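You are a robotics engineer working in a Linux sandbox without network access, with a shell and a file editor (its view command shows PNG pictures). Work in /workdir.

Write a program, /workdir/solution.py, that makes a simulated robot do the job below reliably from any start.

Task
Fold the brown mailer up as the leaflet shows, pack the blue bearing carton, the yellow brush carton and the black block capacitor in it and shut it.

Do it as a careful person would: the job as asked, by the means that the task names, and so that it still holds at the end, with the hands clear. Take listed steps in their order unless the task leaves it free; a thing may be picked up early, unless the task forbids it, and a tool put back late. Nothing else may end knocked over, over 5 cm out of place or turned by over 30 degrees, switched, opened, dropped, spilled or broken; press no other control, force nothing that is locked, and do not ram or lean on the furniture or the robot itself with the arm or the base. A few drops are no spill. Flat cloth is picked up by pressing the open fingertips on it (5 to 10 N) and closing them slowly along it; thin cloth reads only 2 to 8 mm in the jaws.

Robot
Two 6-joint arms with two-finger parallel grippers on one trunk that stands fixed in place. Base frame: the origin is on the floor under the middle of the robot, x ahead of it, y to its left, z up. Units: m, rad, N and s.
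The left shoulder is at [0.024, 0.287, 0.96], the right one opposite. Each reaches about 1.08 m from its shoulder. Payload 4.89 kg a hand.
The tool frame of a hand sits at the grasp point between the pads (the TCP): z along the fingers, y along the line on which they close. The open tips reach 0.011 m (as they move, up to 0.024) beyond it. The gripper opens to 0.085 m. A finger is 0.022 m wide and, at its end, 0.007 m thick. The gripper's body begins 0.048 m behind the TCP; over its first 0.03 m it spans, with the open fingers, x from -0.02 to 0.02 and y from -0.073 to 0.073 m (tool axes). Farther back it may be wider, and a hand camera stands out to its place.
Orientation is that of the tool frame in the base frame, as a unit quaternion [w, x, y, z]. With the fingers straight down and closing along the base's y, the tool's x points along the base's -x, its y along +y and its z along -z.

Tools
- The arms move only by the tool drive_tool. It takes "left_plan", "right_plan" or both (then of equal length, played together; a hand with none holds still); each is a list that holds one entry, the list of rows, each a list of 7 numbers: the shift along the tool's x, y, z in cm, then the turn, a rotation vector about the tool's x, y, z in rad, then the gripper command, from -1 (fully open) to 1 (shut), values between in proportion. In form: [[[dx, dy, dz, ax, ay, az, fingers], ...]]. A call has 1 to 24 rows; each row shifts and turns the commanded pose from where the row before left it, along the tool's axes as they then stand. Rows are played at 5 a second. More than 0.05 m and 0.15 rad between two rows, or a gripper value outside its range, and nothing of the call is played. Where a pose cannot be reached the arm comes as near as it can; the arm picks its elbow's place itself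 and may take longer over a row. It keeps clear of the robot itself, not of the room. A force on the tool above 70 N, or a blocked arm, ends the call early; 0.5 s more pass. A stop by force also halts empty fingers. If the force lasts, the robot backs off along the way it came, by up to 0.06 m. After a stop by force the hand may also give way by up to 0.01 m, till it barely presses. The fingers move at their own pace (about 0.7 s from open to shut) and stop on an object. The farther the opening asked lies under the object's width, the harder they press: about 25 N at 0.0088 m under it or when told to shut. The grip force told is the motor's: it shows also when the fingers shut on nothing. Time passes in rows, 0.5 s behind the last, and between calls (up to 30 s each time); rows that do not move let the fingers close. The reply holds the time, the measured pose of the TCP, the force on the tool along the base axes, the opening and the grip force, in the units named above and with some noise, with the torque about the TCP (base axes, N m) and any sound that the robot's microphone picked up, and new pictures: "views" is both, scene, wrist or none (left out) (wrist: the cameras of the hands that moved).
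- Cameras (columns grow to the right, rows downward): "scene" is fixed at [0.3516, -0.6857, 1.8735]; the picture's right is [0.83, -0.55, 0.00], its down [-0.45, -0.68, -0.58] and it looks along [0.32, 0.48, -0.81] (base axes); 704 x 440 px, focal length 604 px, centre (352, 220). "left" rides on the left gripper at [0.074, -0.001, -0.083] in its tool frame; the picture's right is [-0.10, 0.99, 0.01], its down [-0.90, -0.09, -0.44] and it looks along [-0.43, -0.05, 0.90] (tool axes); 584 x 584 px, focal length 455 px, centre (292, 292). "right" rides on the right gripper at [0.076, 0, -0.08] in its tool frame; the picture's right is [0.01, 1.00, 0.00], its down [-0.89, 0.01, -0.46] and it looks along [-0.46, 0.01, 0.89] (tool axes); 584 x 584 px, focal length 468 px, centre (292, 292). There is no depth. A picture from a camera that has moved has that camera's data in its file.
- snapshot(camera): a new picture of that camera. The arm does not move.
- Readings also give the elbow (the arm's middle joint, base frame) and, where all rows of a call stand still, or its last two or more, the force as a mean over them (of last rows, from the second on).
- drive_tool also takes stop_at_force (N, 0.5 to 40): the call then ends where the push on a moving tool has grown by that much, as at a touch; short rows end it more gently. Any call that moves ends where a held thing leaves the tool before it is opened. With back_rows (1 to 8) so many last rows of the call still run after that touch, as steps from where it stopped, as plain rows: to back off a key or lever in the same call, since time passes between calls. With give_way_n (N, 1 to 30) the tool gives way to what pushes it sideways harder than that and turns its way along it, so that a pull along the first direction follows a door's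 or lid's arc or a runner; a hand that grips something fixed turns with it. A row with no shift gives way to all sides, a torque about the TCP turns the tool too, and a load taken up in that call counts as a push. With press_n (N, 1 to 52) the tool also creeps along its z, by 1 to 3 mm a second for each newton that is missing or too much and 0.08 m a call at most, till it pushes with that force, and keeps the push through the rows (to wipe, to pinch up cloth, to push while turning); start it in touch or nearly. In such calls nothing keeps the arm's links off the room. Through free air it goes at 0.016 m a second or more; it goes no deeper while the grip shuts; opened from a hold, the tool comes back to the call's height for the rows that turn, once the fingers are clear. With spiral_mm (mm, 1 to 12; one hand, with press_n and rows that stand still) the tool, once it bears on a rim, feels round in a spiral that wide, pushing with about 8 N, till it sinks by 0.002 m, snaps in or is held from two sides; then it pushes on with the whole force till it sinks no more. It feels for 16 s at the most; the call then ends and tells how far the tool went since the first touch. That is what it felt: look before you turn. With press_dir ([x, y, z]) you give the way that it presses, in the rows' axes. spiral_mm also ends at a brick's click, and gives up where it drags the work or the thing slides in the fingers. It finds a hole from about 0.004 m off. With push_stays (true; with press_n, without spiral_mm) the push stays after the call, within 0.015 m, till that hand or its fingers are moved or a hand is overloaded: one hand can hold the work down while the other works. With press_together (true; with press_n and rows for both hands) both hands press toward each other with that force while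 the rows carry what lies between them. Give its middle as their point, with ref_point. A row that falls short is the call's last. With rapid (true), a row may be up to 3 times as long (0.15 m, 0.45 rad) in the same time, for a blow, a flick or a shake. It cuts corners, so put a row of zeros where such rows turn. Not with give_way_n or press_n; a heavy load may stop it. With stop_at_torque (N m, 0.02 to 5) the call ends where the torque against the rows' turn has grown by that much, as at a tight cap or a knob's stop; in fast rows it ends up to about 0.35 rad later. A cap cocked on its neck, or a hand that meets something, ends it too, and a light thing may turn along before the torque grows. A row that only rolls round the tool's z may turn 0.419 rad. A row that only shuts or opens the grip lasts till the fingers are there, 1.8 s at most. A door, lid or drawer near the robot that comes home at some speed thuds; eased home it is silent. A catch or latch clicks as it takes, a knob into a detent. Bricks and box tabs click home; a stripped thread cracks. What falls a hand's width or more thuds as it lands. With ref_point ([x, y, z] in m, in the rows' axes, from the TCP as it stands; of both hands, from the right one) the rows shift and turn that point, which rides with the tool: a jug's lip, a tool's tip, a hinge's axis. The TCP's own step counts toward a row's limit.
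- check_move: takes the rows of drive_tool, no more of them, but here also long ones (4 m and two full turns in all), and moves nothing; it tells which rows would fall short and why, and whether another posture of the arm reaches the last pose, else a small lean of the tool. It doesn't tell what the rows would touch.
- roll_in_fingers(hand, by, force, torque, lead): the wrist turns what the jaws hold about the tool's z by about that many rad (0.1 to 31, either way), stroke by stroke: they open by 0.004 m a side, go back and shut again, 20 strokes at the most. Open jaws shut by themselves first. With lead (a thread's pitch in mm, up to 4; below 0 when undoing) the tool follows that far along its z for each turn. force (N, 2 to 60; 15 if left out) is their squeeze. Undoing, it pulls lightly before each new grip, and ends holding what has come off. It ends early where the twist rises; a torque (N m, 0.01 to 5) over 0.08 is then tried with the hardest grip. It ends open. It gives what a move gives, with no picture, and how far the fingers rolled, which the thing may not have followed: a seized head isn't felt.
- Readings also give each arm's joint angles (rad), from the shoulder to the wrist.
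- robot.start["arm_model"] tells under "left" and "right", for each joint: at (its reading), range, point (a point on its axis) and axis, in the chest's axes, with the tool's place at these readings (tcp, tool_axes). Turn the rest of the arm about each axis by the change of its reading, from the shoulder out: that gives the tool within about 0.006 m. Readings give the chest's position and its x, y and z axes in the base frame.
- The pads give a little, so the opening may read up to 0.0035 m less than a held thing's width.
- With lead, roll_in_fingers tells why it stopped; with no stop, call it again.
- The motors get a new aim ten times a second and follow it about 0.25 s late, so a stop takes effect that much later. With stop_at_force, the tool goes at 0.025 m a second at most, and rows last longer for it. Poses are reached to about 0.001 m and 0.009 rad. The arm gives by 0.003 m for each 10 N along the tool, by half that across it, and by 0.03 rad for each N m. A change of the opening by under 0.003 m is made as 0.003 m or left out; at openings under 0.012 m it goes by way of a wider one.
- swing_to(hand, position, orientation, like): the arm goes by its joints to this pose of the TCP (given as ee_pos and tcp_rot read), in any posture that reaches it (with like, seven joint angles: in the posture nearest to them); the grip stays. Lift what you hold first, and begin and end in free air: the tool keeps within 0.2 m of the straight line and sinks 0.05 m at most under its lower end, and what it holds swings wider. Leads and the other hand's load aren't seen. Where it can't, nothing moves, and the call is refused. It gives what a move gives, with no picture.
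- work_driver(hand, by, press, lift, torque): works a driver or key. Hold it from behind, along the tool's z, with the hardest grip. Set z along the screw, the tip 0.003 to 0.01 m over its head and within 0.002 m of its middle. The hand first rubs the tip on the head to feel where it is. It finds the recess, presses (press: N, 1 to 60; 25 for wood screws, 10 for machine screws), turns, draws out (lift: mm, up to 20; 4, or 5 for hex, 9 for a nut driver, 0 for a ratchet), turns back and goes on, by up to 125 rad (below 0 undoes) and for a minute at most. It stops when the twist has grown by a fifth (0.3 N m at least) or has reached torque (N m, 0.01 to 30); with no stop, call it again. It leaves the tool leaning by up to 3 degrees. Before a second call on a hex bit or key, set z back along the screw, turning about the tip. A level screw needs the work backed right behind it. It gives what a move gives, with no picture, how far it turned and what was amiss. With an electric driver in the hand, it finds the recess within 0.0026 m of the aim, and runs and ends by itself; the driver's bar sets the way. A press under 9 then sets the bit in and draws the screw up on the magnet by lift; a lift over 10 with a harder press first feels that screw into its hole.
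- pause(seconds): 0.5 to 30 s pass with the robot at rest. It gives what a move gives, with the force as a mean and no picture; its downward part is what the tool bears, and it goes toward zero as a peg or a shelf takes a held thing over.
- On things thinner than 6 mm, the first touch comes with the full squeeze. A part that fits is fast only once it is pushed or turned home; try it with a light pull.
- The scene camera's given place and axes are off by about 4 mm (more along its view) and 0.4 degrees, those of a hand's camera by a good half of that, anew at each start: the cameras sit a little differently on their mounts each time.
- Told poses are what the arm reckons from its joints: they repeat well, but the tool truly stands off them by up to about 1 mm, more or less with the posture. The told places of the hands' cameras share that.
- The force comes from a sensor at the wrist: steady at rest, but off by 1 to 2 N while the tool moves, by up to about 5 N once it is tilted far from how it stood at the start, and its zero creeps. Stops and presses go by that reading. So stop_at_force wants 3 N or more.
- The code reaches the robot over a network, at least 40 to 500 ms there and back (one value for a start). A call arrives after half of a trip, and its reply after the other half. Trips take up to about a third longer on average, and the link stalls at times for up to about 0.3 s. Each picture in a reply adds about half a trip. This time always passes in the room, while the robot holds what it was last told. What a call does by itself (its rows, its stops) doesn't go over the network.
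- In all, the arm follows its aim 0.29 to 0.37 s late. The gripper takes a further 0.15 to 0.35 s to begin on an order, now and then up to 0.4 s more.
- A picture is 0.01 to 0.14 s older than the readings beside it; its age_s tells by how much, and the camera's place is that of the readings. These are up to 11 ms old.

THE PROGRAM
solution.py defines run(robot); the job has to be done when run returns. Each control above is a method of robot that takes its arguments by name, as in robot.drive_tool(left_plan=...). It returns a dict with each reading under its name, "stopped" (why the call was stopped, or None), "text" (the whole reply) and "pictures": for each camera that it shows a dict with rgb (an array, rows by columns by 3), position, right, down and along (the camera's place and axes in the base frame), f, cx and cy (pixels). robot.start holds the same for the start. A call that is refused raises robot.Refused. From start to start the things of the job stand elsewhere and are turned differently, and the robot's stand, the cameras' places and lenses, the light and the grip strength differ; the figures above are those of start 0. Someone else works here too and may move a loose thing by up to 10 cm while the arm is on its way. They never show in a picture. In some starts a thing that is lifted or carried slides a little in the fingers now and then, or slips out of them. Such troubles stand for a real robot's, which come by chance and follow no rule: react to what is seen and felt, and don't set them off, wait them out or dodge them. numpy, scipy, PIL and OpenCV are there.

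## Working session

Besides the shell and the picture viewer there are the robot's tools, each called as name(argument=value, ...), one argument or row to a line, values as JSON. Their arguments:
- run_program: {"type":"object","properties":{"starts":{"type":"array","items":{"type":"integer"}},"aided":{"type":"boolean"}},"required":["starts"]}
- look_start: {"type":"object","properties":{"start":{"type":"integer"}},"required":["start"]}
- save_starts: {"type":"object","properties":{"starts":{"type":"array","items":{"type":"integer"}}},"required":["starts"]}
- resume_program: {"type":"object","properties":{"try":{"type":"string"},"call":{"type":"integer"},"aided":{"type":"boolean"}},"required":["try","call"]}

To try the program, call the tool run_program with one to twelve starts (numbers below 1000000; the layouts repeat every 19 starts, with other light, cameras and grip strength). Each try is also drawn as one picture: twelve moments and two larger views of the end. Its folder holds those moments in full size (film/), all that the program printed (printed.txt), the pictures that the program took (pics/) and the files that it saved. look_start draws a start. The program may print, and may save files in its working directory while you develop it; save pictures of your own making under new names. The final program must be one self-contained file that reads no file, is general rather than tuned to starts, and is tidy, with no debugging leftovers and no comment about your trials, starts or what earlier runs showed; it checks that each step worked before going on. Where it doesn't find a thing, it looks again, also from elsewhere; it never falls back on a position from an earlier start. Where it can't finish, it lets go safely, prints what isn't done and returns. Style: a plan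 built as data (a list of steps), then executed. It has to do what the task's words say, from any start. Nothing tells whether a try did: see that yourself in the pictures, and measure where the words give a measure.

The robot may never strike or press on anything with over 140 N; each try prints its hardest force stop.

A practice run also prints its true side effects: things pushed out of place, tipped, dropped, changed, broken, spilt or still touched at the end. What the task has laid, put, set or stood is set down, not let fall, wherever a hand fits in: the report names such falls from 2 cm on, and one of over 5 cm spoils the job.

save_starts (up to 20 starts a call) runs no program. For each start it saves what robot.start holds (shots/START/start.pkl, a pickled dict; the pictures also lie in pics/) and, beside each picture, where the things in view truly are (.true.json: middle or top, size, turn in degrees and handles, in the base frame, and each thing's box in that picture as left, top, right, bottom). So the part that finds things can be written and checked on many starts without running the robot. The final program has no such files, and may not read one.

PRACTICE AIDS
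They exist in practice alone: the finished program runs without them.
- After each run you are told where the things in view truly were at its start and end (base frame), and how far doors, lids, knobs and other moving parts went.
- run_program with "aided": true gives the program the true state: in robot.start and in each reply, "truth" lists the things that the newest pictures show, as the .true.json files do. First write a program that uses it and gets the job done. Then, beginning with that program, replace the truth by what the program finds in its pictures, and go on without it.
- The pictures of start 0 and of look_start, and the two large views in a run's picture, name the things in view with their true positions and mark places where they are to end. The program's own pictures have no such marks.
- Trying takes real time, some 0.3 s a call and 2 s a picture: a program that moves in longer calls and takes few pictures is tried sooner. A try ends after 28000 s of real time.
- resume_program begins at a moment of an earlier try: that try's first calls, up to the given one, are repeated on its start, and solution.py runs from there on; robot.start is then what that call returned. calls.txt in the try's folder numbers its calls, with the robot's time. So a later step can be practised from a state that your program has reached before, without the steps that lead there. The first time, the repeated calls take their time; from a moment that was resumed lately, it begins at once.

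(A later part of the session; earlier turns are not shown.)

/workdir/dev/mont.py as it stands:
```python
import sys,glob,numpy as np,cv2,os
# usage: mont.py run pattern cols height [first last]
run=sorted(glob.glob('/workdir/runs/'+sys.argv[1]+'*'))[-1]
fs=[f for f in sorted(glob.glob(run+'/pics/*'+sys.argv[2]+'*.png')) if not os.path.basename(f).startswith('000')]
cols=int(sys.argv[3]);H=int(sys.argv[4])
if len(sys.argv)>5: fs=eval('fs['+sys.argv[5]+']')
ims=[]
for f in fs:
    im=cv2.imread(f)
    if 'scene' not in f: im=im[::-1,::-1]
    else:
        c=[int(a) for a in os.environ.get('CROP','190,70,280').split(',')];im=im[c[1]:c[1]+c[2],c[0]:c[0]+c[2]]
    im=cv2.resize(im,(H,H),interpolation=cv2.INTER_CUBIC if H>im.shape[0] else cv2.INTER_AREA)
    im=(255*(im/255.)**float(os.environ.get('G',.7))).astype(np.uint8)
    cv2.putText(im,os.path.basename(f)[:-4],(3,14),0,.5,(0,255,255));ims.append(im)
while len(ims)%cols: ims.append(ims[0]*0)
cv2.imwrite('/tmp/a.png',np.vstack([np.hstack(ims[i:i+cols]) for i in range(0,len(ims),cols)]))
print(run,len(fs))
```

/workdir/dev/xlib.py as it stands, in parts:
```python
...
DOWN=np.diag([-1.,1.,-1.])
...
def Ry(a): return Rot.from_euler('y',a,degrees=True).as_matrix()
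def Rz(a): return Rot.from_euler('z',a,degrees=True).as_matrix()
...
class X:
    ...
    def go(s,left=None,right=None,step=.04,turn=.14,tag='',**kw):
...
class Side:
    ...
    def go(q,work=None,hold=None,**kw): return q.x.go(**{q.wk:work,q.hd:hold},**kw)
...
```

run_program(
  starts=[9],
  aided=true,
)

```text
start 9: the program ran to its end; ended at 2 s after 4 calls; force stops 0; side effects: none; picture: runs/011_start9/film.png
truly, at the start (base frame, m): brown mailer middle [0.753, 0.157, 0.74], turned -95.0 degrees; blue bearing carton middle [0.787, -0.146, 0.755], turned -163.0 degrees; brown mailer inside top [0.757, 0.156, 0.741], turned -95.0 degrees; yellow brush carton middle [0.866, -0.109, 0.754], turned -5.0 degrees; black block capacitor middle [0.965, -0.091, 0.754], turned -59.0 degrees; brown mailer left front ear middle [0.687, 0.276, 0.74], turned to -0.0 degrees (shut 90.0, open 0.0); brown mailer front wall middle [0.676, 0.163, 0.74], turned to -0.0 degrees (shut 90.0, open 0.0); brown mailer left outer wall middle [0.764, 0.29, 0.74], turned to -0.0 degrees (shut 90.0, open 0.0); brown mailer left wall top middle [0.767, 0.329, 0.74], turned to -0.0 degrees (shut 90.0, open 0.0); brown mailer left inner wall middle [0.77, 0.367, 0.74], turned to -0.0 degrees (shut 90.0, open 0.0); brown mailer right front ear middle [0.668, 0.051, 0.74], turned to -0.0 degrees (shut 90.0, open 0.0); brown mailer left back ear middle [0.837, 0.263, 0.74], turned to 0.0 degrees (shut 90.0, open 0.0); brown mailer back wall middle [0.829, 0.15, 0.74], turned to -0.0 degrees (shut 90.0, open 0.0); brown mailer right outer wall middle [0.741, 0.023, 0.74], turned to -0.0 degrees (shut 90.0, open 0.0); brown mailer right wall top middle [0.738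, -0.015, 0.74], turned to -0.0 degrees (shut 90.0, open 0.0); brown mailer right back ear middle [0.818, 0.038, 0.74], turned to 0.0 degrees (shut 90.0, open 0.0)
truly, at the end (base frame, m): brown mailer middle [0.753, 0.157, 0.74], turned -95.0 degrees; blue bearing carton middle [0.787, -0.146, 0.755], turned -163.0 degrees; brown mailer inside top [0.757, 0.156, 0.741], turned -95.0 degrees; yellow brush carton middle [0.866, -0.109, 0.754], turned -5.0 degrees; black block capacitor middle [0.965, -0.091, 0.754], turned -59.0 degrees; brown mailer left front ear middle [0.687, 0.276, 0.74], turned to -0.0 degrees (shut 90.0, open 0.0); brown mailer front wall middle [0.676, 0.163, 0.74], turned to -0.0 degrees (shut 90.0, open 0.0); brown mailer right front ear middle [0.668, 0.051, 0.74], turned to -0.0 degrees (shut 90.0, open 0.0); brown mailer left outer wall middle [0.764, 0.29, 0.74], turned to -0.0 degrees (shut 90.0, open 0.0); brown mailer left wall top middle [0.767, 0.329, 0.74], turned to -0.0 degrees (shut 90.0, open 0.0); brown mailer left inner wall middle [0.77, 0.367, 0.74], turned to -0.0 degrees (shut 90.0, open 0.0); brown mailer right outer wall middle [0.741, 0.023, 0.74], turned to -0.0 degrees (shut 90.0, open 0.0); brown mailer left back ear middle [0.837, 0.263, 0.74], turned to 0.0 degrees (shut 90.0, open 0.0); brown mailer back wall middle [0.829, 0.15, 0.74], turned to -0.0 degrees (shut 90.0, open 0.0); brown mailer right wall top middle [0.738, -0.015, 0.74], turned to -0.0 degrees (shut 90.0, open 0.0); brown mailer right back ear middle [0.818, 0.038, 0.74], turned to 0.0 degrees (shut 90.0, open 0.0)
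truly, parts that move: brown mailer left front ear turns from 90 (shut) to 0 (open) degrees: -0 at the start, -0 to -0 on the way, -0 at the end; brown mailer front wall turns from 90 (shut) to 0 (open) degrees: -0 at the start, -0 to -0 on the way, -0 at the end; brown mailer left outer wall turns from 90 (shut) to 0 (open) degrees: -0 at the start, -0 to -0 on the way, -0 at the end; brown mailer left wall top turns from 90 (shut) to 0 (open) degrees: -0 at the start, -0 to -0 on the way, -0 at the end; brown mailer left inner wall turns from 90 (shut) to 0 (open) degrees: -0 at the start, -0 to -0 on the way, -0 at the end; brown mailer right front ear turns from 90 (shut) to 0 (open) degrees: -0 at the start, -0 to -0 on the way, -0 at the end; brown mailer left back ear turns from 90 (shut) to 0 (open) degrees: 0 at the start, 0 to 0 on the way, 0 at the end; brown mailer back wall turns from 90 (shut) to 0 (open) degrees: -0 at the start, -0 to -0 on the way, -0 at the end
   ! ['the right forearm leant on something, up to 87 N', 'stops so far: 1', 'stopped in row 5 (right hand): the arm was blocked (forearm on something outside); the commanded pose is now the measured one']
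   ! ['the right forearm leant on something, up to 51 N', 'hardest press of base, trunk or arm so far: 38 N', 'stops so far: 2', 'stopped in row 2 (right hand): the arm was blocked (forearm on something outside); the commanded pose is now the measured one']
[]
```

```bash
cd /workdir; python3 dev/mont.py 011 left 2 584; cat runs/011_start9/pics/00[1-9]*_left.json
```

```text
/workdir/runs/011_start9 2
{"position": [0.4633, 0.2776, 1.0823], "right": [0.236, 0.9363, -0.2603], "down": [0.8866, -0.0978, 0.4521], "along": [0.3979, -0.3374, -0.8532], "f": 456.8, "cx": 292.0, "cy": 292.0, "age_s": 0.039}{"position": [0.4612, 0.2782, 1.0825], "right": [0.2486, 0.9304, -0.2693], "down": [0.8817, -0.1024, 0.4606], "along": [0.401, -0.3519, -0.8458], "f": 456.8, "cx": 292.0, "cy": 292.0, "age_s": 0.034}
```

View /tmp/a.png

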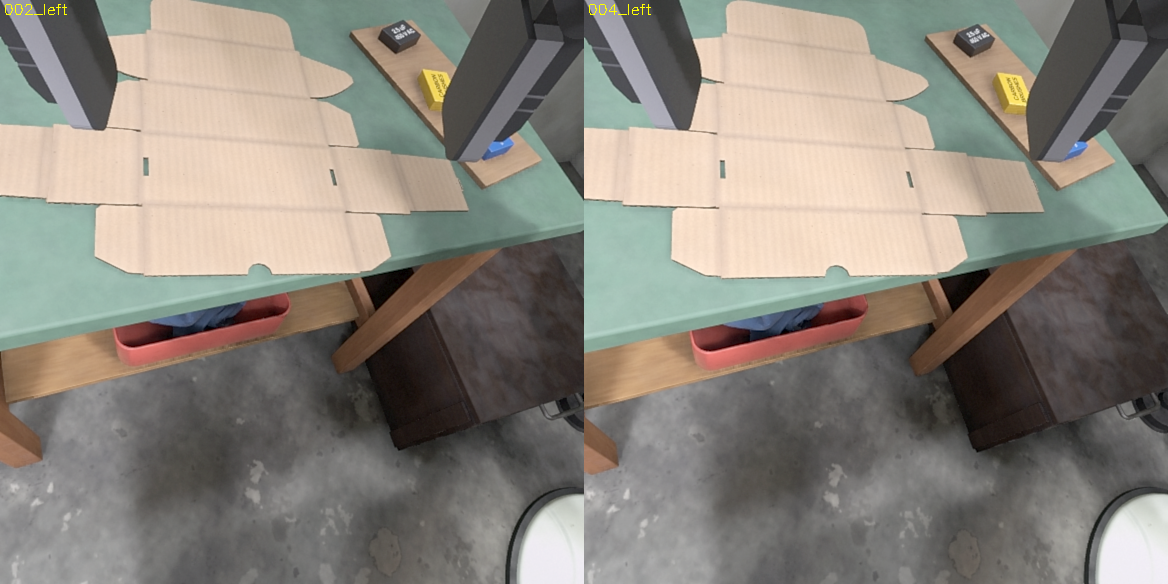

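```bash
cd /workdir
cat > dev/e6.py <<'EOF'
import json
def run(robot):
    x=X(robot);th={}
    for p,R in(([.62,.1,1.15],Rz(-120)@Ry(-75)@DOWN),([.42,.1,1.25],Rz(-105)@Ry(-70)@DOWN),([.72,-.1,1.05],Rz(-125)@Ry(-70)@DOWN)):
        x.go((np.array(p),R,85))
        for t in robot.snapshot(camera='left')['truth']: th[t['name']]=t
    print([t for n,t in th.items() if not n.startswith(('brown m','blue b','yellow b','black b','order'))])
EOF
cat dev/xlib.py dev/e6.py > solution.py
```

```text
(no output)
```

run_program(
  starts=[9],
  aided=true,
)

```text
start 9: the program ran to its end; ended at 10 s after 6 calls; force stops 0; side effects: none; picture: runs/012_start9/film.png
truly, at the start (base frame, m): brown mailer middle [0.753, 0.157, 0.74], turned -95.0 degrees; blue bearing carton middle [0.787, -0.146, 0.755], turned -163.0 degrees; brown mailer inside top [0.757, 0.156, 0.741], turned -95.0 degrees; yellow brush carton middle [0.866, -0.109, 0.754], turned -5.0 degrees; black block capacitor middle [0.965, -0.091, 0.754], turned -59.0 degrees; brown mailer left front ear middle [0.687, 0.276, 0.74], turned to -0.0 degrees (shut 90.0, open 0.0); brown mailer front wall middle [0.676, 0.163, 0.74], turned to -0.0 degrees (shut 90.0, open 0.0); brown mailer left outer wall middle [0.764, 0.29, 0.74], turned to -0.0 degrees (shut 90.0, open 0.0); brown mailer left wall top middle [0.767, 0.329, 0.74], turned to -0.0 degrees (shut 90.0, open 0.0); brown mailer left inner wall middle [0.77, 0.367, 0.74], turned to -0.0 degrees (shut 90.0, open 0.0); brown mailer right front ear middle [0.668, 0.051, 0.74], turned to -0.0 degrees (shut 90.0, open 0.0); brown mailer left back ear middle [0.837, 0.263, 0.74], turned to 0.0 degrees (shut 90.0, open 0.0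); brown mailer back wall middle [0.829, 0.15, 0.74], turned to -0.0 degrees (shut 90.0, open 0.0); brown mailer right outer wall middle [0.741, 0.023, 0.74], turned to -0.0 degrees (shut 90.0, open 0.0); brown mailer right wall top middle [0.738, -0.015, 0.74], turned to -0.0 degrees (shut 90.0, open 0.0); brown mailer right back ear middle [0.818, 0.038, 0.74], turned to 0.0 degrees (shut 90.0, open 0.0)
truly, at the end (base frame, m): brown mailer middle [0.753, 0.157, 0.74], turned -95.0 degrees; blue bearing carton middle [0.787, -0.146, 0.755], turned -163.0 degrees; brown mailer inside top [0.757, 0.156, 0.741], turned -95.0 degrees; yellow brush carton middle [0.866, -0.109, 0.754], turned -5.0 degrees; black block capacitor middle [0.965, -0.091, 0.754], turned -59.0 degrees; brown mailer right inner wall middle [0.735, -0.053, 0.74], turned to -0.0 degrees (shut 90.0, open 0.0); brown mailer right wall top middle [0.738, -0.015, 0.74], turned to -0.0 degrees (shut 90.0, open 0.0); brown mailer right outer wall middle [0.741, 0.023, 0.74], turned to -0.0 degrees (shut 90.0, open 0.0); order board middle [0.871, -0.127, 0.743], turned -70.0 degrees; brown mailer right front ear middle [0.668, 0.051, 0.74], turned to -0.0 degrees (shut 90.0, open 0.0); brown mailer right back ear middle [0.818, 0.038, 0.74], turned to 0.0 degrees (shut 90.0, open 0.0); brown mailer right lid wing middle [0.893, 0.033, 0.74], turned to 0.0 degrees (shut 90.0, open 0.0); brown mailer front wall middle [0.676, 0.163, 0.74], turned to -0.0 degrees (shut 90.0, open 0.0); brown mailer back wall middle [0.829, 0.15, 0.74], turned to -0.0 degrees (shut 90.0, open 0.0); brown mailer lid middle [0.904, 0.144, 0.74], turned to -0.0 degrees (shut 90.0, open 0.0)
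truly, parts that move: brown mailer left front ear turns from 90 (shut) to 0 (open) degrees: -0 at the start, -0 to -0 on the way, -0 at the end; brown mailer front wall turns from 90 (shut) to 0 (open) degrees: -0 at the start, -0 to -0 on the way, -0 at the end; brown mailer left outer wall turns from 90 (shut) to 0 (open) degrees: -0 at the start, -0 to -0 on the way, -0 at the end; brown mailer left wall top turns from 90 (shut) to 0 (open) degrees: -0 at the start, -0 to -0 on the way, -0 at the end; brown mailer left inner wall turns from 90 (shut) to 0 (open) degrees: -0 at the start, -0 to -0 on the way, -0 at the end; brown mailer right front ear turns from 90 (shut) to 0 (open) degrees: -0 at the start, -0 to -0 on the way, -0 at the end; brown mailer left back ear turns from 90 (shut) to 0 (open) degrees: 0 at the start, 0 to 0 on the way, 0 at the end; brown mailer back wall turns from 90 (shut) to 0 (open) degrees: -0 at the start, -0 to -0 on the way, -0 at the end
[]
```

```bash
cd /workdir; python3 dev/mont.py 012 left 3 584; cat runs/012_start9/pics/00[1-9]*_left.json
```

```text
/workdir/runs/012_start9 3
{"position": [0.6739, 0.1908, 1.0913], "right": [0.8362, -0.5449, -0.0634], "down": [0.116, 0.0628, 0.9913], "along": [-0.5361, -0.8362, 0.1157], "f": 456.8, "cx": 292.0, "cy": 292.0, "age_s": 0.04}{"position": [0.4489, 0.2065, 1.2006], "right": [0.9494, -0.3071, -0.065], "down": [0.0693, 0.0033, 0.9976], "along": [-0.3061, -0.9517, 0.0245], "f": 456.8, "cx": 292.0, "cy": 292.0, "age_s": 0.026}{"position": [0.784, -0.0093, 1.0011], "right": [0.7903, -0.609, -0.067], "down": [0.0694, -0.0196, 0.9974], "along": [-0.6087, -0.7929, 0.0267], "f": 456.8, "cx": 292.0, "cy": 292.0, "age_s": 0.048}
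```

View /tmp/a.png

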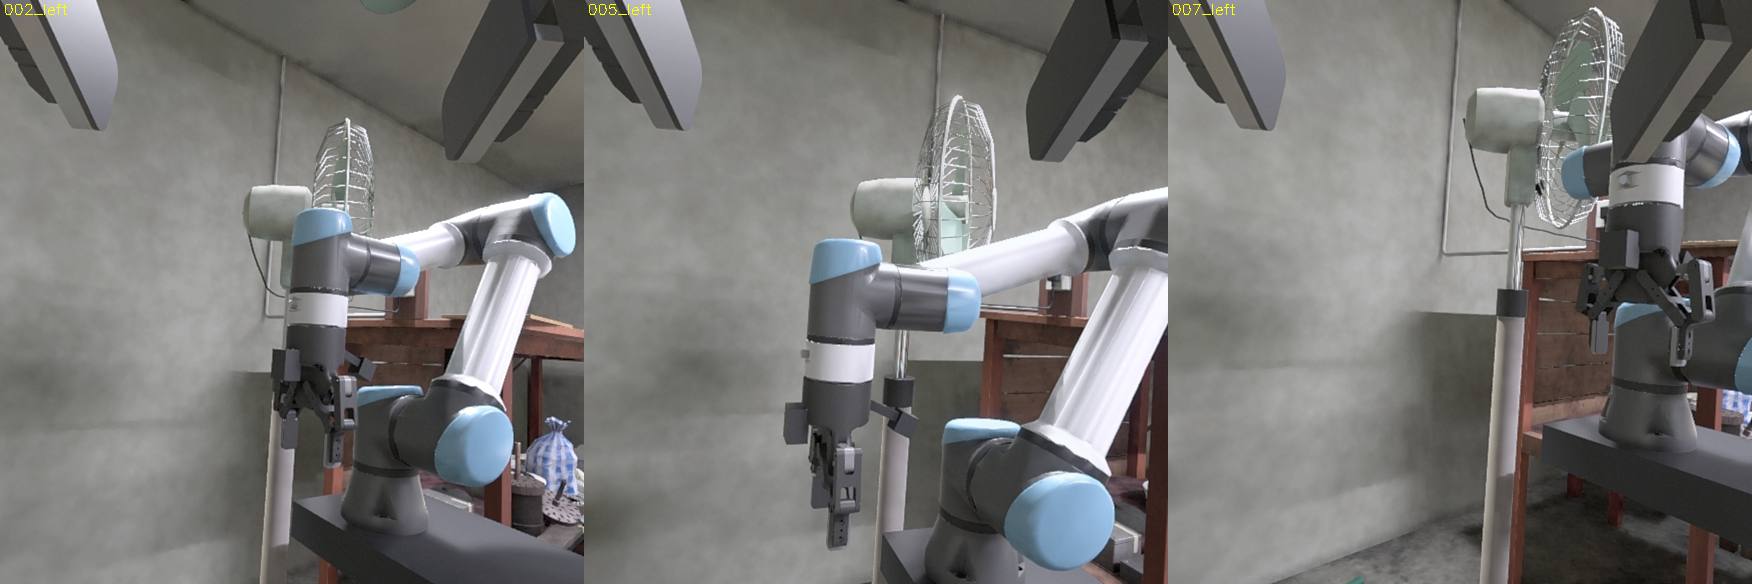

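```bash
cd /workdir && ls && ls dev runs && cat dev/xlib.py && cat dev/kin.py
```

```text
dev
pics
runs
shots
solution.py
start0
dev:
e1.py
e2.py
e3.py
e4.py
e5.py
e6.py
geo.py
kin.py
mont.py
rect.py
room.py
xlib.py

runs:
002_start0
003_start0
004_start0
005_start0
006_start0
007_start0
008_start0
009_start0
010_start0
010_start1
010_start12
010_start13
010_start16
010_start3
010_start8
010_start9
011_start9
012_start9
import numpy as np, cv2
from scipy.spatial.transform import Rotation as Rot
np.set_printoptions(precision=1,suppress=True,linewidth=200)
def rot_of(q): return Rot.from_quat([q[1],q[2],q[3],q[0]]).as_matrix()
DOWN=np.diag([-1.,1.,-1.])
def Rx(a): return Rot.from_euler('x',a,degrees=True).as_matrix()
def Ry(a): return Rot.from_euler('y',a,degrees=True).as_matrix()
def Rz(a): return Rot.from_euler('z',a,degrees=True).as_matrix()
def sin(a): return np.sin(np.radians(a))
def cos(a): return np.cos(np.radians(a))
def reach(w): return 11+np.sqrt(57.5**2-(37-(85.4-w)/2)**2)-44
def ori(fwd=0,left=0,spin=0):
    "fingers lean so as to point forward / left by these angles"
    t=np.array([left,-fwd,0.])
    return Rot.from_rotvec(np.radians(t)).as_matrix()@Rz(spin)@DOWN
SHORT={'front wall':'FW','back wall':'BW','lid':'LID','tuck flap':'TUCK','left front ear':'LFE','left back ear':'LBE','right front ear':'RFE','right back ear':'RBE','left outer wall':'LO','left wall top':'LT','left inner wall':'LI','right outer wall':'RO','right wall top':'RT','right inner wall':'RI','left lid wing':'LW','right lid wing':'RW'}
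class X:
    def __init__(s,robot,frame=None):
        s.r=robot;s.st=robot.start;s.cmd={};s.w={};s.th={}
        if 'left_ee_pos' not in s.st: s.st=robot.pause(seconds=.5)
        for h in('left','right'): s.sync(h); s.w[h]=min(85,s.st[h+'_width']*1000) if s.st[h+'_width']>.002 else 0
        for t in robot.start.get('truth',[]): s.th[t['name']]=t
        if frame is None: s.reframe()
        else: s.o=np.array(frame[:3]);s.F=Rz(frame[3])
    def reframe(s):
        t=s.th['brown mailer'];s.o=np.array([*t['centre'][:2],t['foot_top_z'][0]]);s.F=Rz(t['yaw']+90)
    def sync(s,h): s.cmd[h]=(np.array(s.st[h+'_ee_pos']),rot_of(s.st[h+'_tcp_rot']))
    def P(s,p,R,w=0,pt=(0,0,0)):
        "pose with tool point pt (mm from the middle of the tips) at p (mm, box frame)"
        Rb=s.F@R
        return (s.o+s.F@np.array(p,float)/1000-Rb@(np.array(pt,float)+[0,0,reach(w)])/1000,Rb,w)
    def dense(s,h,poses,step,turn):
        out=[];p0,R0=s.cmd[h]
        for p,R,w in poses:
            rv=Rot.from_matrix(R0.T@R).as_rotvec()
            n=int(max(np.linalg.norm(p-p0)/step,np.linalg.norm(rv)/turn))+1
            for i in range(1,n+1): out.append((p0+(p-p0)*i/n,R0@Rot.from_rotvec(rv*i/n).as_matrix(),w))
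            p0,R0=p,R
        return out
    def go(s,left=None,right=None,step=.04,turn=.14,tag='',**kw):
        paths={h:s.dense(h,ps if isinstance(ps,list) else [ps],step,turn) for h,ps in(('left',left),('right',right)) if ps is not None}
        n=max(map(len,paths.values()))
        for h in paths: paths[h]+=[paths[h][-1]]*(n-len(paths[h]))
        for k in range(0,n,24):
            a={}
            for h,path in paths.items():
                p0,R0=s.cmd[h];rows=[]
                for p,R,w in path[k:k+24]:
                    rows.append([float(x) for x in[*(R0.T@(p-p0)*100),*Rot.from_matrix(R0.T@R).as_rotvec(),1-2*w/85]]);p0,R0=p,R
                s.cmd[h]=(p0,R0);s.w[h]=w;a[h+'_plan']=[rows]
            s.st=s.r.drive_tool(**a,**kw)
            odd=[l for l in s.st['text'].split('\n') if not l.startswith(('left_','right_','chest','time','left joints allow','right joints allow'))]
            if odd: print('   !',odd)
            if s.st['stopped'] or 'press_n' in kw or 'give_way_n' in kw or any('short by' in l for l in odd):
                for h in paths: s.sync(h)
                if s.st['stopped']: break
        if tag: s.say(tag)
        return s.st
    def tip(s,h):
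        R=rot_of(s.st[h+'_tcp_rot']);return s.F.T@((np.array(s.st[h+'_ee_pos'])-s.o)*1000+R[:,2]*reach(s.st[h+'_width']*1000))
    def force(s,h): return s.F.T@np.array(s.st[h+'_contact_force'])
    def say(s,tag):
        print(tag,'t',s.st['time'],*[f"{h[0].upper()} {s.tip(h)} F{s.force(h)} w{s.st[h+'_width']*1000:.1f}" for h in('left','right')])
    def rel(s,h,d,w=None):
        p,R=s.cmd[h];return (p+s.F@np.array(d,float)/1000,R,s.w[h] if w is None else w)
    def look(s,*cams,only=None):
        seen={}
        for c in cams or('scene',):
            r=s.r.snapshot(camera=c)
            for t in r.get('truth',[]): s.th[t['name']]=t;seen[t['name']]=t
        m=seen.get('brown mailer')
        if m: print('     box',s.F.T@(np.array(m['centre'])-s.o)*1000,m['yaw'],m['tilt'],' '.join(f"{b}={seen['brown mailer '+a]['now']:.0f}" for a,b in SHORT.items() if 'brown mailer '+a in seen and abs(seen['brown mailer '+a]['now'])>.6))
M=np.diag([1.,-1,1])
class Side:
    "worker on the right (s=1) or mirrored"
    def __init__(q,x,worker):
        q.x=x;q.m=worker=='left';q.wk=worker;q.hd='right' if q.m else 'left'
    def P(q,p,R,w=0,pt=(0,0,0)):
        return q.x.P(M@p,M@R@M,w,M@pt) if q.m else q.x.P(p,R,w,pt)
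    def low(q,p,R,w=0):
        "tips' middle over p, lowest corner at p's height"
        d=10.4*abs(R[2,0])+(w/2+4.3)*abs(R[2,1])
        return q.P(np.array(p,float)+[0,0,d],R,w)
    def go(q,work=None,hold=None,**kw): return q.x.go(**{q.wk:work,q.hd:hold},**kw)
    def rel(q,h,d,w=None): return q.x.rel(h,M@d if q.m else d,w)
    def press(q,n,tag='press'):
        R=q.x.cmd[q.hd][1]
        q.go(hold=[q.rel(q.hd,(0,0,0))]*6,press_n=n,push_stays=True,press_dir=[float(a) for a in -R[2]],tag=tag)
import numpy as np,pickle,json
from scipy.spatial.transform import Rotation as Rot
AM=pickle.load(open('/workdir/shots/0/start.pkl','rb'))['arm_model']
LAY=[]
for s in range(19):
    t=[t for t in json.load(open(f'/workdir/shots/{s}/pics/000_scene.true.json'))['things'] if t['name']=='brown mailer'][0]
    LAY.append((*t['centre'][:2],t['foot_top_z'][0],t['yaw']+90))
def arm(h,p,R):
    "returns slack (m), wrist sine, list of capsules"
    s=1 if h=='left' else -1
    S=np.array([.06,.42*s,.96]);W=p-.242*R[:,2];d=W-S
    r=np.hypot(d[0],d[1]);az=np.arctan2(d[1],d[0])+s*np.arcsin(.134/r)
    e=np.array([np.cos(az),np.sin(az),0]);n=np.array([-e[1],e[0],0])
    k=np.cross(R[:,2],n);sn=np.linalg.norm(k);k/=sn
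    J5=W-.1*k;J4=J5+s*.127*n
    a,b=(J4-S)@e,J4[2]-S[2];D=np.hypot(a,b)
    ang=np.arctan2(b,a)+np.arccos(np.clip((D*D+.425**2-.392**2)/(2*D*.425),-1,1))
    E=S+.425*(np.cos(ang)*e+[0,0,np.sin(ang)])
    return .817-D,sn,[(E,J4,.042),(J4+s*.05*n,J5,.042),(J5-.05*k,W,.042),(W-.05*R[:,2],p-.11*R[:,2],.042)]
def balls(h,p,R,w):
    out=[]
    for a,b,r in arm(h,p,R)[2]:
        n=int(np.linalg.norm(b-a)/.02)+2
        out+=[(*x,r) for x in np.linspace(a,b,n)]
    rc=11+np.sqrt(57.5**2-(37-(85.4-w)/2)**2)-44
    L=[(76,0,-84,19),(50,0,-98,10),(-40,8,-80,16),(-40,-8,-80,16),(-40,0,-100,20),(0,0,-85,35)]
    for s in(-1,1):
        L+=[(0,s*(w/2+5),rc-z,11) for z in(11,22,33)]+[(0,s*(w/2+18),rc-48,16),(0,s*(w/4+35),-48,15),(0,s*(50+w/12),-66-w/8,14)]
    out+=[(*(p+R@np.array(l[:3])/1000),l[3]/1000) for l in L]
    return np.array(out)
def gap(A,B): return (np.linalg.norm(A[:,None,:3]-B[None,:,:3],axis=2)-A[:,None,3]-B[None,:,3]).min()
if __name__=='__main__':
    from xlib import *
    print(arm('left',np.array([.9191,-.0797,.9197]),rot_of([.216,0,.976,.001]))[:2],arm('left',np.array([.7105,.0223,1.0468]),rot_of([-.196,.002,.981,0]))[:2])
    print(arm('right',np.array([.5409,-.4256,.9941]),DOWN)[2][0][0]*1000)
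```

```bash
cd /workdir && cat dev/e5.py && cat dev/mont.py && cat dev/rect.py && cat dev/room.py
```

```text
def run(robot):
    x=X(robot,(0.726,0.012,0.7275,4));q=Side(x,'left');P=q.P
    RH=ori(10,-35,0);RW=ori(5,0,90);pt=(0,42.6,0)
    q.go(P((-120,-25,60),RW,85,pt),q.low((65,-20,60),ori(0,-40,-90)),tag='above')
    q.go(P((-120,-25,4),RW,85,pt),q.low((65,-20,5),ori(0,-40,-90)),tag='near')
    q.press(20)
    q.go([P((-118,-25,-1),RW,85,pt),P((-108,-25,-.5),RW,85,pt)],step=.004,tag='edge')
    r=149.5
    q.go([P((41.5-r*cos(a)-1.2*sin(a),-25,1.4-1.2*cos(a)+r*sin(a)),ori(5+a*.5,0,90),85,pt) for a in np.linspace(0,20,11)[1:]],tag='arc')
    x.look(q.wk)
    q.go([q.rel(q.wk,(-3,0,-18)),q.rel(q.wk,(-25,0,-25))],step=.008,tag='off')
    x.look(q.wk,'scene')
    RW=ori(45,0,90);pt=(0,-4.3,0)
    q.go([P((-135,-40,60),RW,0,pt),P((-130,-40,10),RW,0,pt)]+[P((41.5-135*cos(a)-1.4*sin(a),-40,1.4+135*sin(a)),RW,0,pt) for a in (4,10,20,30,40,45)],step=.02,tag='up')
    x.look(q.wk,'scene')
    RW=ori(45,20,70)
    q.go([P((-85,-55,60),RW,0,pt),P((-85,-55,30),RW,0,pt)],step=.015,tag='support')
    x.look(q.wk)
    RH=ori(10,0,0)
    q.go(hold=[q.rel(q.hd,(0,0,60)),q.low((5,45,60),RH,60),q.low((5,45,35),RH,60)],tag='over')
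    x.look(q.wk,q.hd)
    q.go(hold=[q.low((2,45,18),RH,60),q.low((0,45,3),RH,60)],step=.005,tag='down')
    q.press(25)
    x.look(q.wk,q.hd,'scene')
    RW=ori(24,51,0)
    def rod(a,v=-82,s=168): return P((41.5+s*cos(a)+13*sin(a),v,1.4+s*sin(a)-13*cos(a)),RW,0,(0,0,-20))
    q.go([q.rel(q.wk,(-30,-10,-10)),q.rel(q.wk,(-40,-100,60)),P((100,-180,110),RW),P((215,-130,100),RW),rod(15,-125),rod(15)],tag='under')
    x.look(q.wk,'scene')
    q.go([rod(a) for a in range(20,86,5)],tag='raise')
    x.look(q.wk,'scene')
    q.go([rod(a) for a in range(75,30,-10)],tag='back')
    x.look(q.wk,q.hd)
import sys,glob,numpy as np,cv2,os
# usage: mont.py run pattern cols height [first last]
run=sorted(glob.glob('/workdir/runs/'+sys.argv[1]+'*'))[-1]
fs=[f for f in sorted(glob.glob(run+'/pics/*'+sys.argv[2]+'*.png')) if not os.path.basename(f).startswith('000')]
cols=int(sys.argv[3]);H=int(sys.argv[4])
if len(sys.argv)>5: fs=eval('fs['+sys.argv[5]+']')
ims=[]
for f in fs:
    im=cv2.imread(f)
    if 'scene' not in f: im=im[::-1,::-1]
    else:
        c=[int(a) for a in os.environ.get('CROP','190,70,280').split(',')];im=im[c[1]:c[1]+c[2],c[0]:c[0]+c[2]]
    im=cv2.resize(im,(H,H),interpolation=cv2.INTER_CUBIC if H>im.shape[0] else cv2.INTER_AREA)
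    im=(255*(im/255.)**float(os.environ.get('G',.7))).astype(np.uint8)
    cv2.putText(im,os.path.basename(f)[:-4],(3,14),0,.5,(0,255,255));ims.append(im)
while len(ims)%cols: ims.append(ims[0]*0)
cv2.imwrite('/tmp/a.png',np.vstack([np.hstack(ims[i:i+cols]) for i in range(0,len(ims),cols)]))
print(run,len(fs))
import json,numpy as np,cv2,sys
def load(p):
    d=json.load(open(p+'.json'));d={k:np.array(v) for k,v in d.items()};d['rgb']=cv2.imread(p+'.png')[...,::-1].copy();return d
def project(pic,P):
    d=P-pic['position'];z=d@pic['along']
    return np.stack([pic['cx']+pic['f']*(d@pic['right'])/z,pic['cy']+pic['f']*(d@pic['down'])/z],-1)
if __name__=='__main__':
    pic=load('runs/002_start0/pics/003_left')
    a=np.radians(4);u=np.array([np.cos(a),np.sin(a),0]);v=np.array([-np.sin(a),np.cos(a),0])
    U,V=np.meshgrid(np.arange(280,-140,-1/3)/1000,np.arange(270,-270,-1/3)/1000,indexing='ij')
    P=np.array([0.726,0.012,0.731])+U[...,None]*u+V[...,None]*v
    m=project(pic,P).astype(np.float32)-0.5
    im=cv2.remap(pic['rgb'],m[...,0],m[...,1],cv2.INTER_CUBIC)
    im=np.clip(im*1.5,0,255).astype(np.uint8)
    for x in range(-140,281,20):
        r=(280-x)*3;im[max(r-0,0):r+1,::4]=255;cv2.putText(im,str(x),(2,r),0,.4,(255,255,0))
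    for x in range(-260,261,20):
        r=(270-x)*3;im[::4,r:r+1]=255;cv2.putText(im,str(x),(r,12),0,.4,(255,255,0))
    cv2.imwrite('/tmp/a.png',im[...,::-1])
import sys;sys.path.insert(0,'/workdir/dev')
from rect import *
from kin import LAY
def ray(pic,x,y): return pic['along']+pic['right']*(x-pic['cx'])/pic['f']+pic['down']*(y-pic['cy'])/pic['f']
def at(pic,x,y,z): d=ray(pic,x,y);return pic['position']+d*(z-pic['position'][2])/d[2]
tiles=[]
for s in range(19):
    pic=load(f'shots/{s}/pics/000_scene')
    Xs,Ys=np.meshgrid(np.arange(1.3,.5,-.004),np.arange(.8,-.7,-.004),indexing='ij')
    m=project(pic,np.stack([Xs,Ys,Xs*0+LAY[s][2]],-1)).astype(np.float32)-.5
    im=cv2.remap(pic['rgb'],m[...,0],m[...,1],cv2.INTER_LINEAR)
    im[::25,::3]=255;im[::3,::25]=255;im[:,200]=(255,255,0);cv2.putText(im,str(s),(5,20),0,.7,(255,0,0),2)
    tiles.append(im)
tiles.append(tiles[0]*0)
cv2.imwrite('/tmp/a.png',np.vstack([np.hstack(tiles[i:i+5]) for i in range(0,20,5)])[...,::-1])
print(at(load('shots/8/pics/000_scene'),667,300,.05),at(load('shots/6/pics/000_scene'),660,325,.05))
a=cv2.imread('runs/010_start9/film/'+sorted(__import__('os').listdir('runs/010_start9/film'))[-1]);b=cv2.imread('shots/17/pics/000_scene.png')
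cv2.imwrite('/tmp/b.png',np.hstack([cv2.resize(a,(704,440)),b]))
```

View /workdir/start0/pics/000_scene.png

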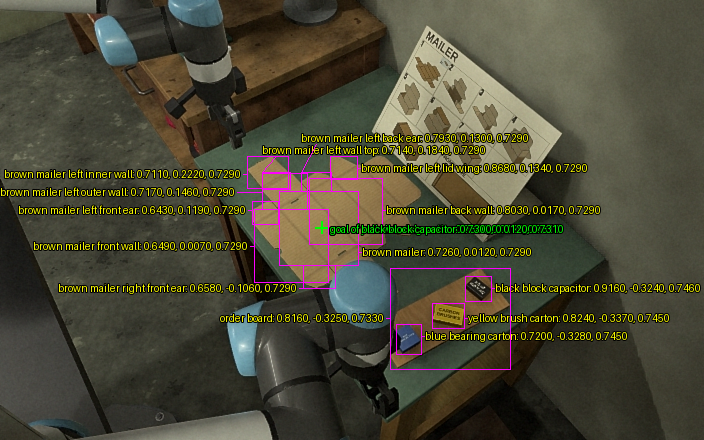

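```bash
cd /workdir && ls runs/002_start0/pics runs/012_start9/pics runs/009_start0/pics && python3 dev/rect.py && cat dev/e6.py && cat runs/012_start9/printed.txt | head -40
```

```text
runs/002_start0/pics:
000_left.json
000_left.png
000_right.json
000_right.png
000_scene.json
000_scene.png
003_left.json
003_left.png
006_left.json
006_left.png
008_left.json
008_left.png
011_left.json
011_left.png
013_left.json
013_left.png
016_left.json
016_left.png
018_left.json
018_left.png
021_left.json
021_left.png
023_left.json
023_left.png
026_left.json
026_left.png
028_left.json
028_left.png
029_scene.json
029_scene.png

runs/009_start0/pics:
000_left.json
000_left.png
000_right.json
000_right.png
000_scene.json
000_scene.png
008_left.json
008_left.png
010_left.json
010_left.png
011_scene.json
011_scene.png
014_left.json
014_left.png
015_scene.json
015_scene.png
017_left.json
017_left.png
020_left.json
020_left.png
021_right.json
021_right.png
025_left.json
025_left.png
026_right.json
026_right.png
027_scene.json
027_scene.png
030_left.json
030_left.png
031_scene.json
031_scene.png
033_left.json
033_left.png
034_scene.json
034_scene.png
036_left.json
036_left.png
037_right.json
037_right.png

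runs/012_start9/pics:
000_left.json
000_left.png
000_right.json
000_right.png
000_scene.json
000_scene.png
002_left.json
002_left.png
005_left.json
005_left.png
007_left.json
007_left.png
import json
def run(robot):
    x=X(robot);th={}
    for p,R in(([.62,.1,1.15],Rz(-120)@Ry(-75)@DOWN),([.42,.1,1.25],Rz(-105)@Ry(-70)@DOWN),([.72,-.1,1.05],Rz(-125)@Ry(-70)@DOWN)):
        x.go((np.array(p),R,85))
        for t in robot.snapshot(camera='left')['truth']: th[t['name']]=t
    print([t for n,t in th.items() if not n.startswith(('brown m','blue b','yellow b','black b','order'))])
[]
```

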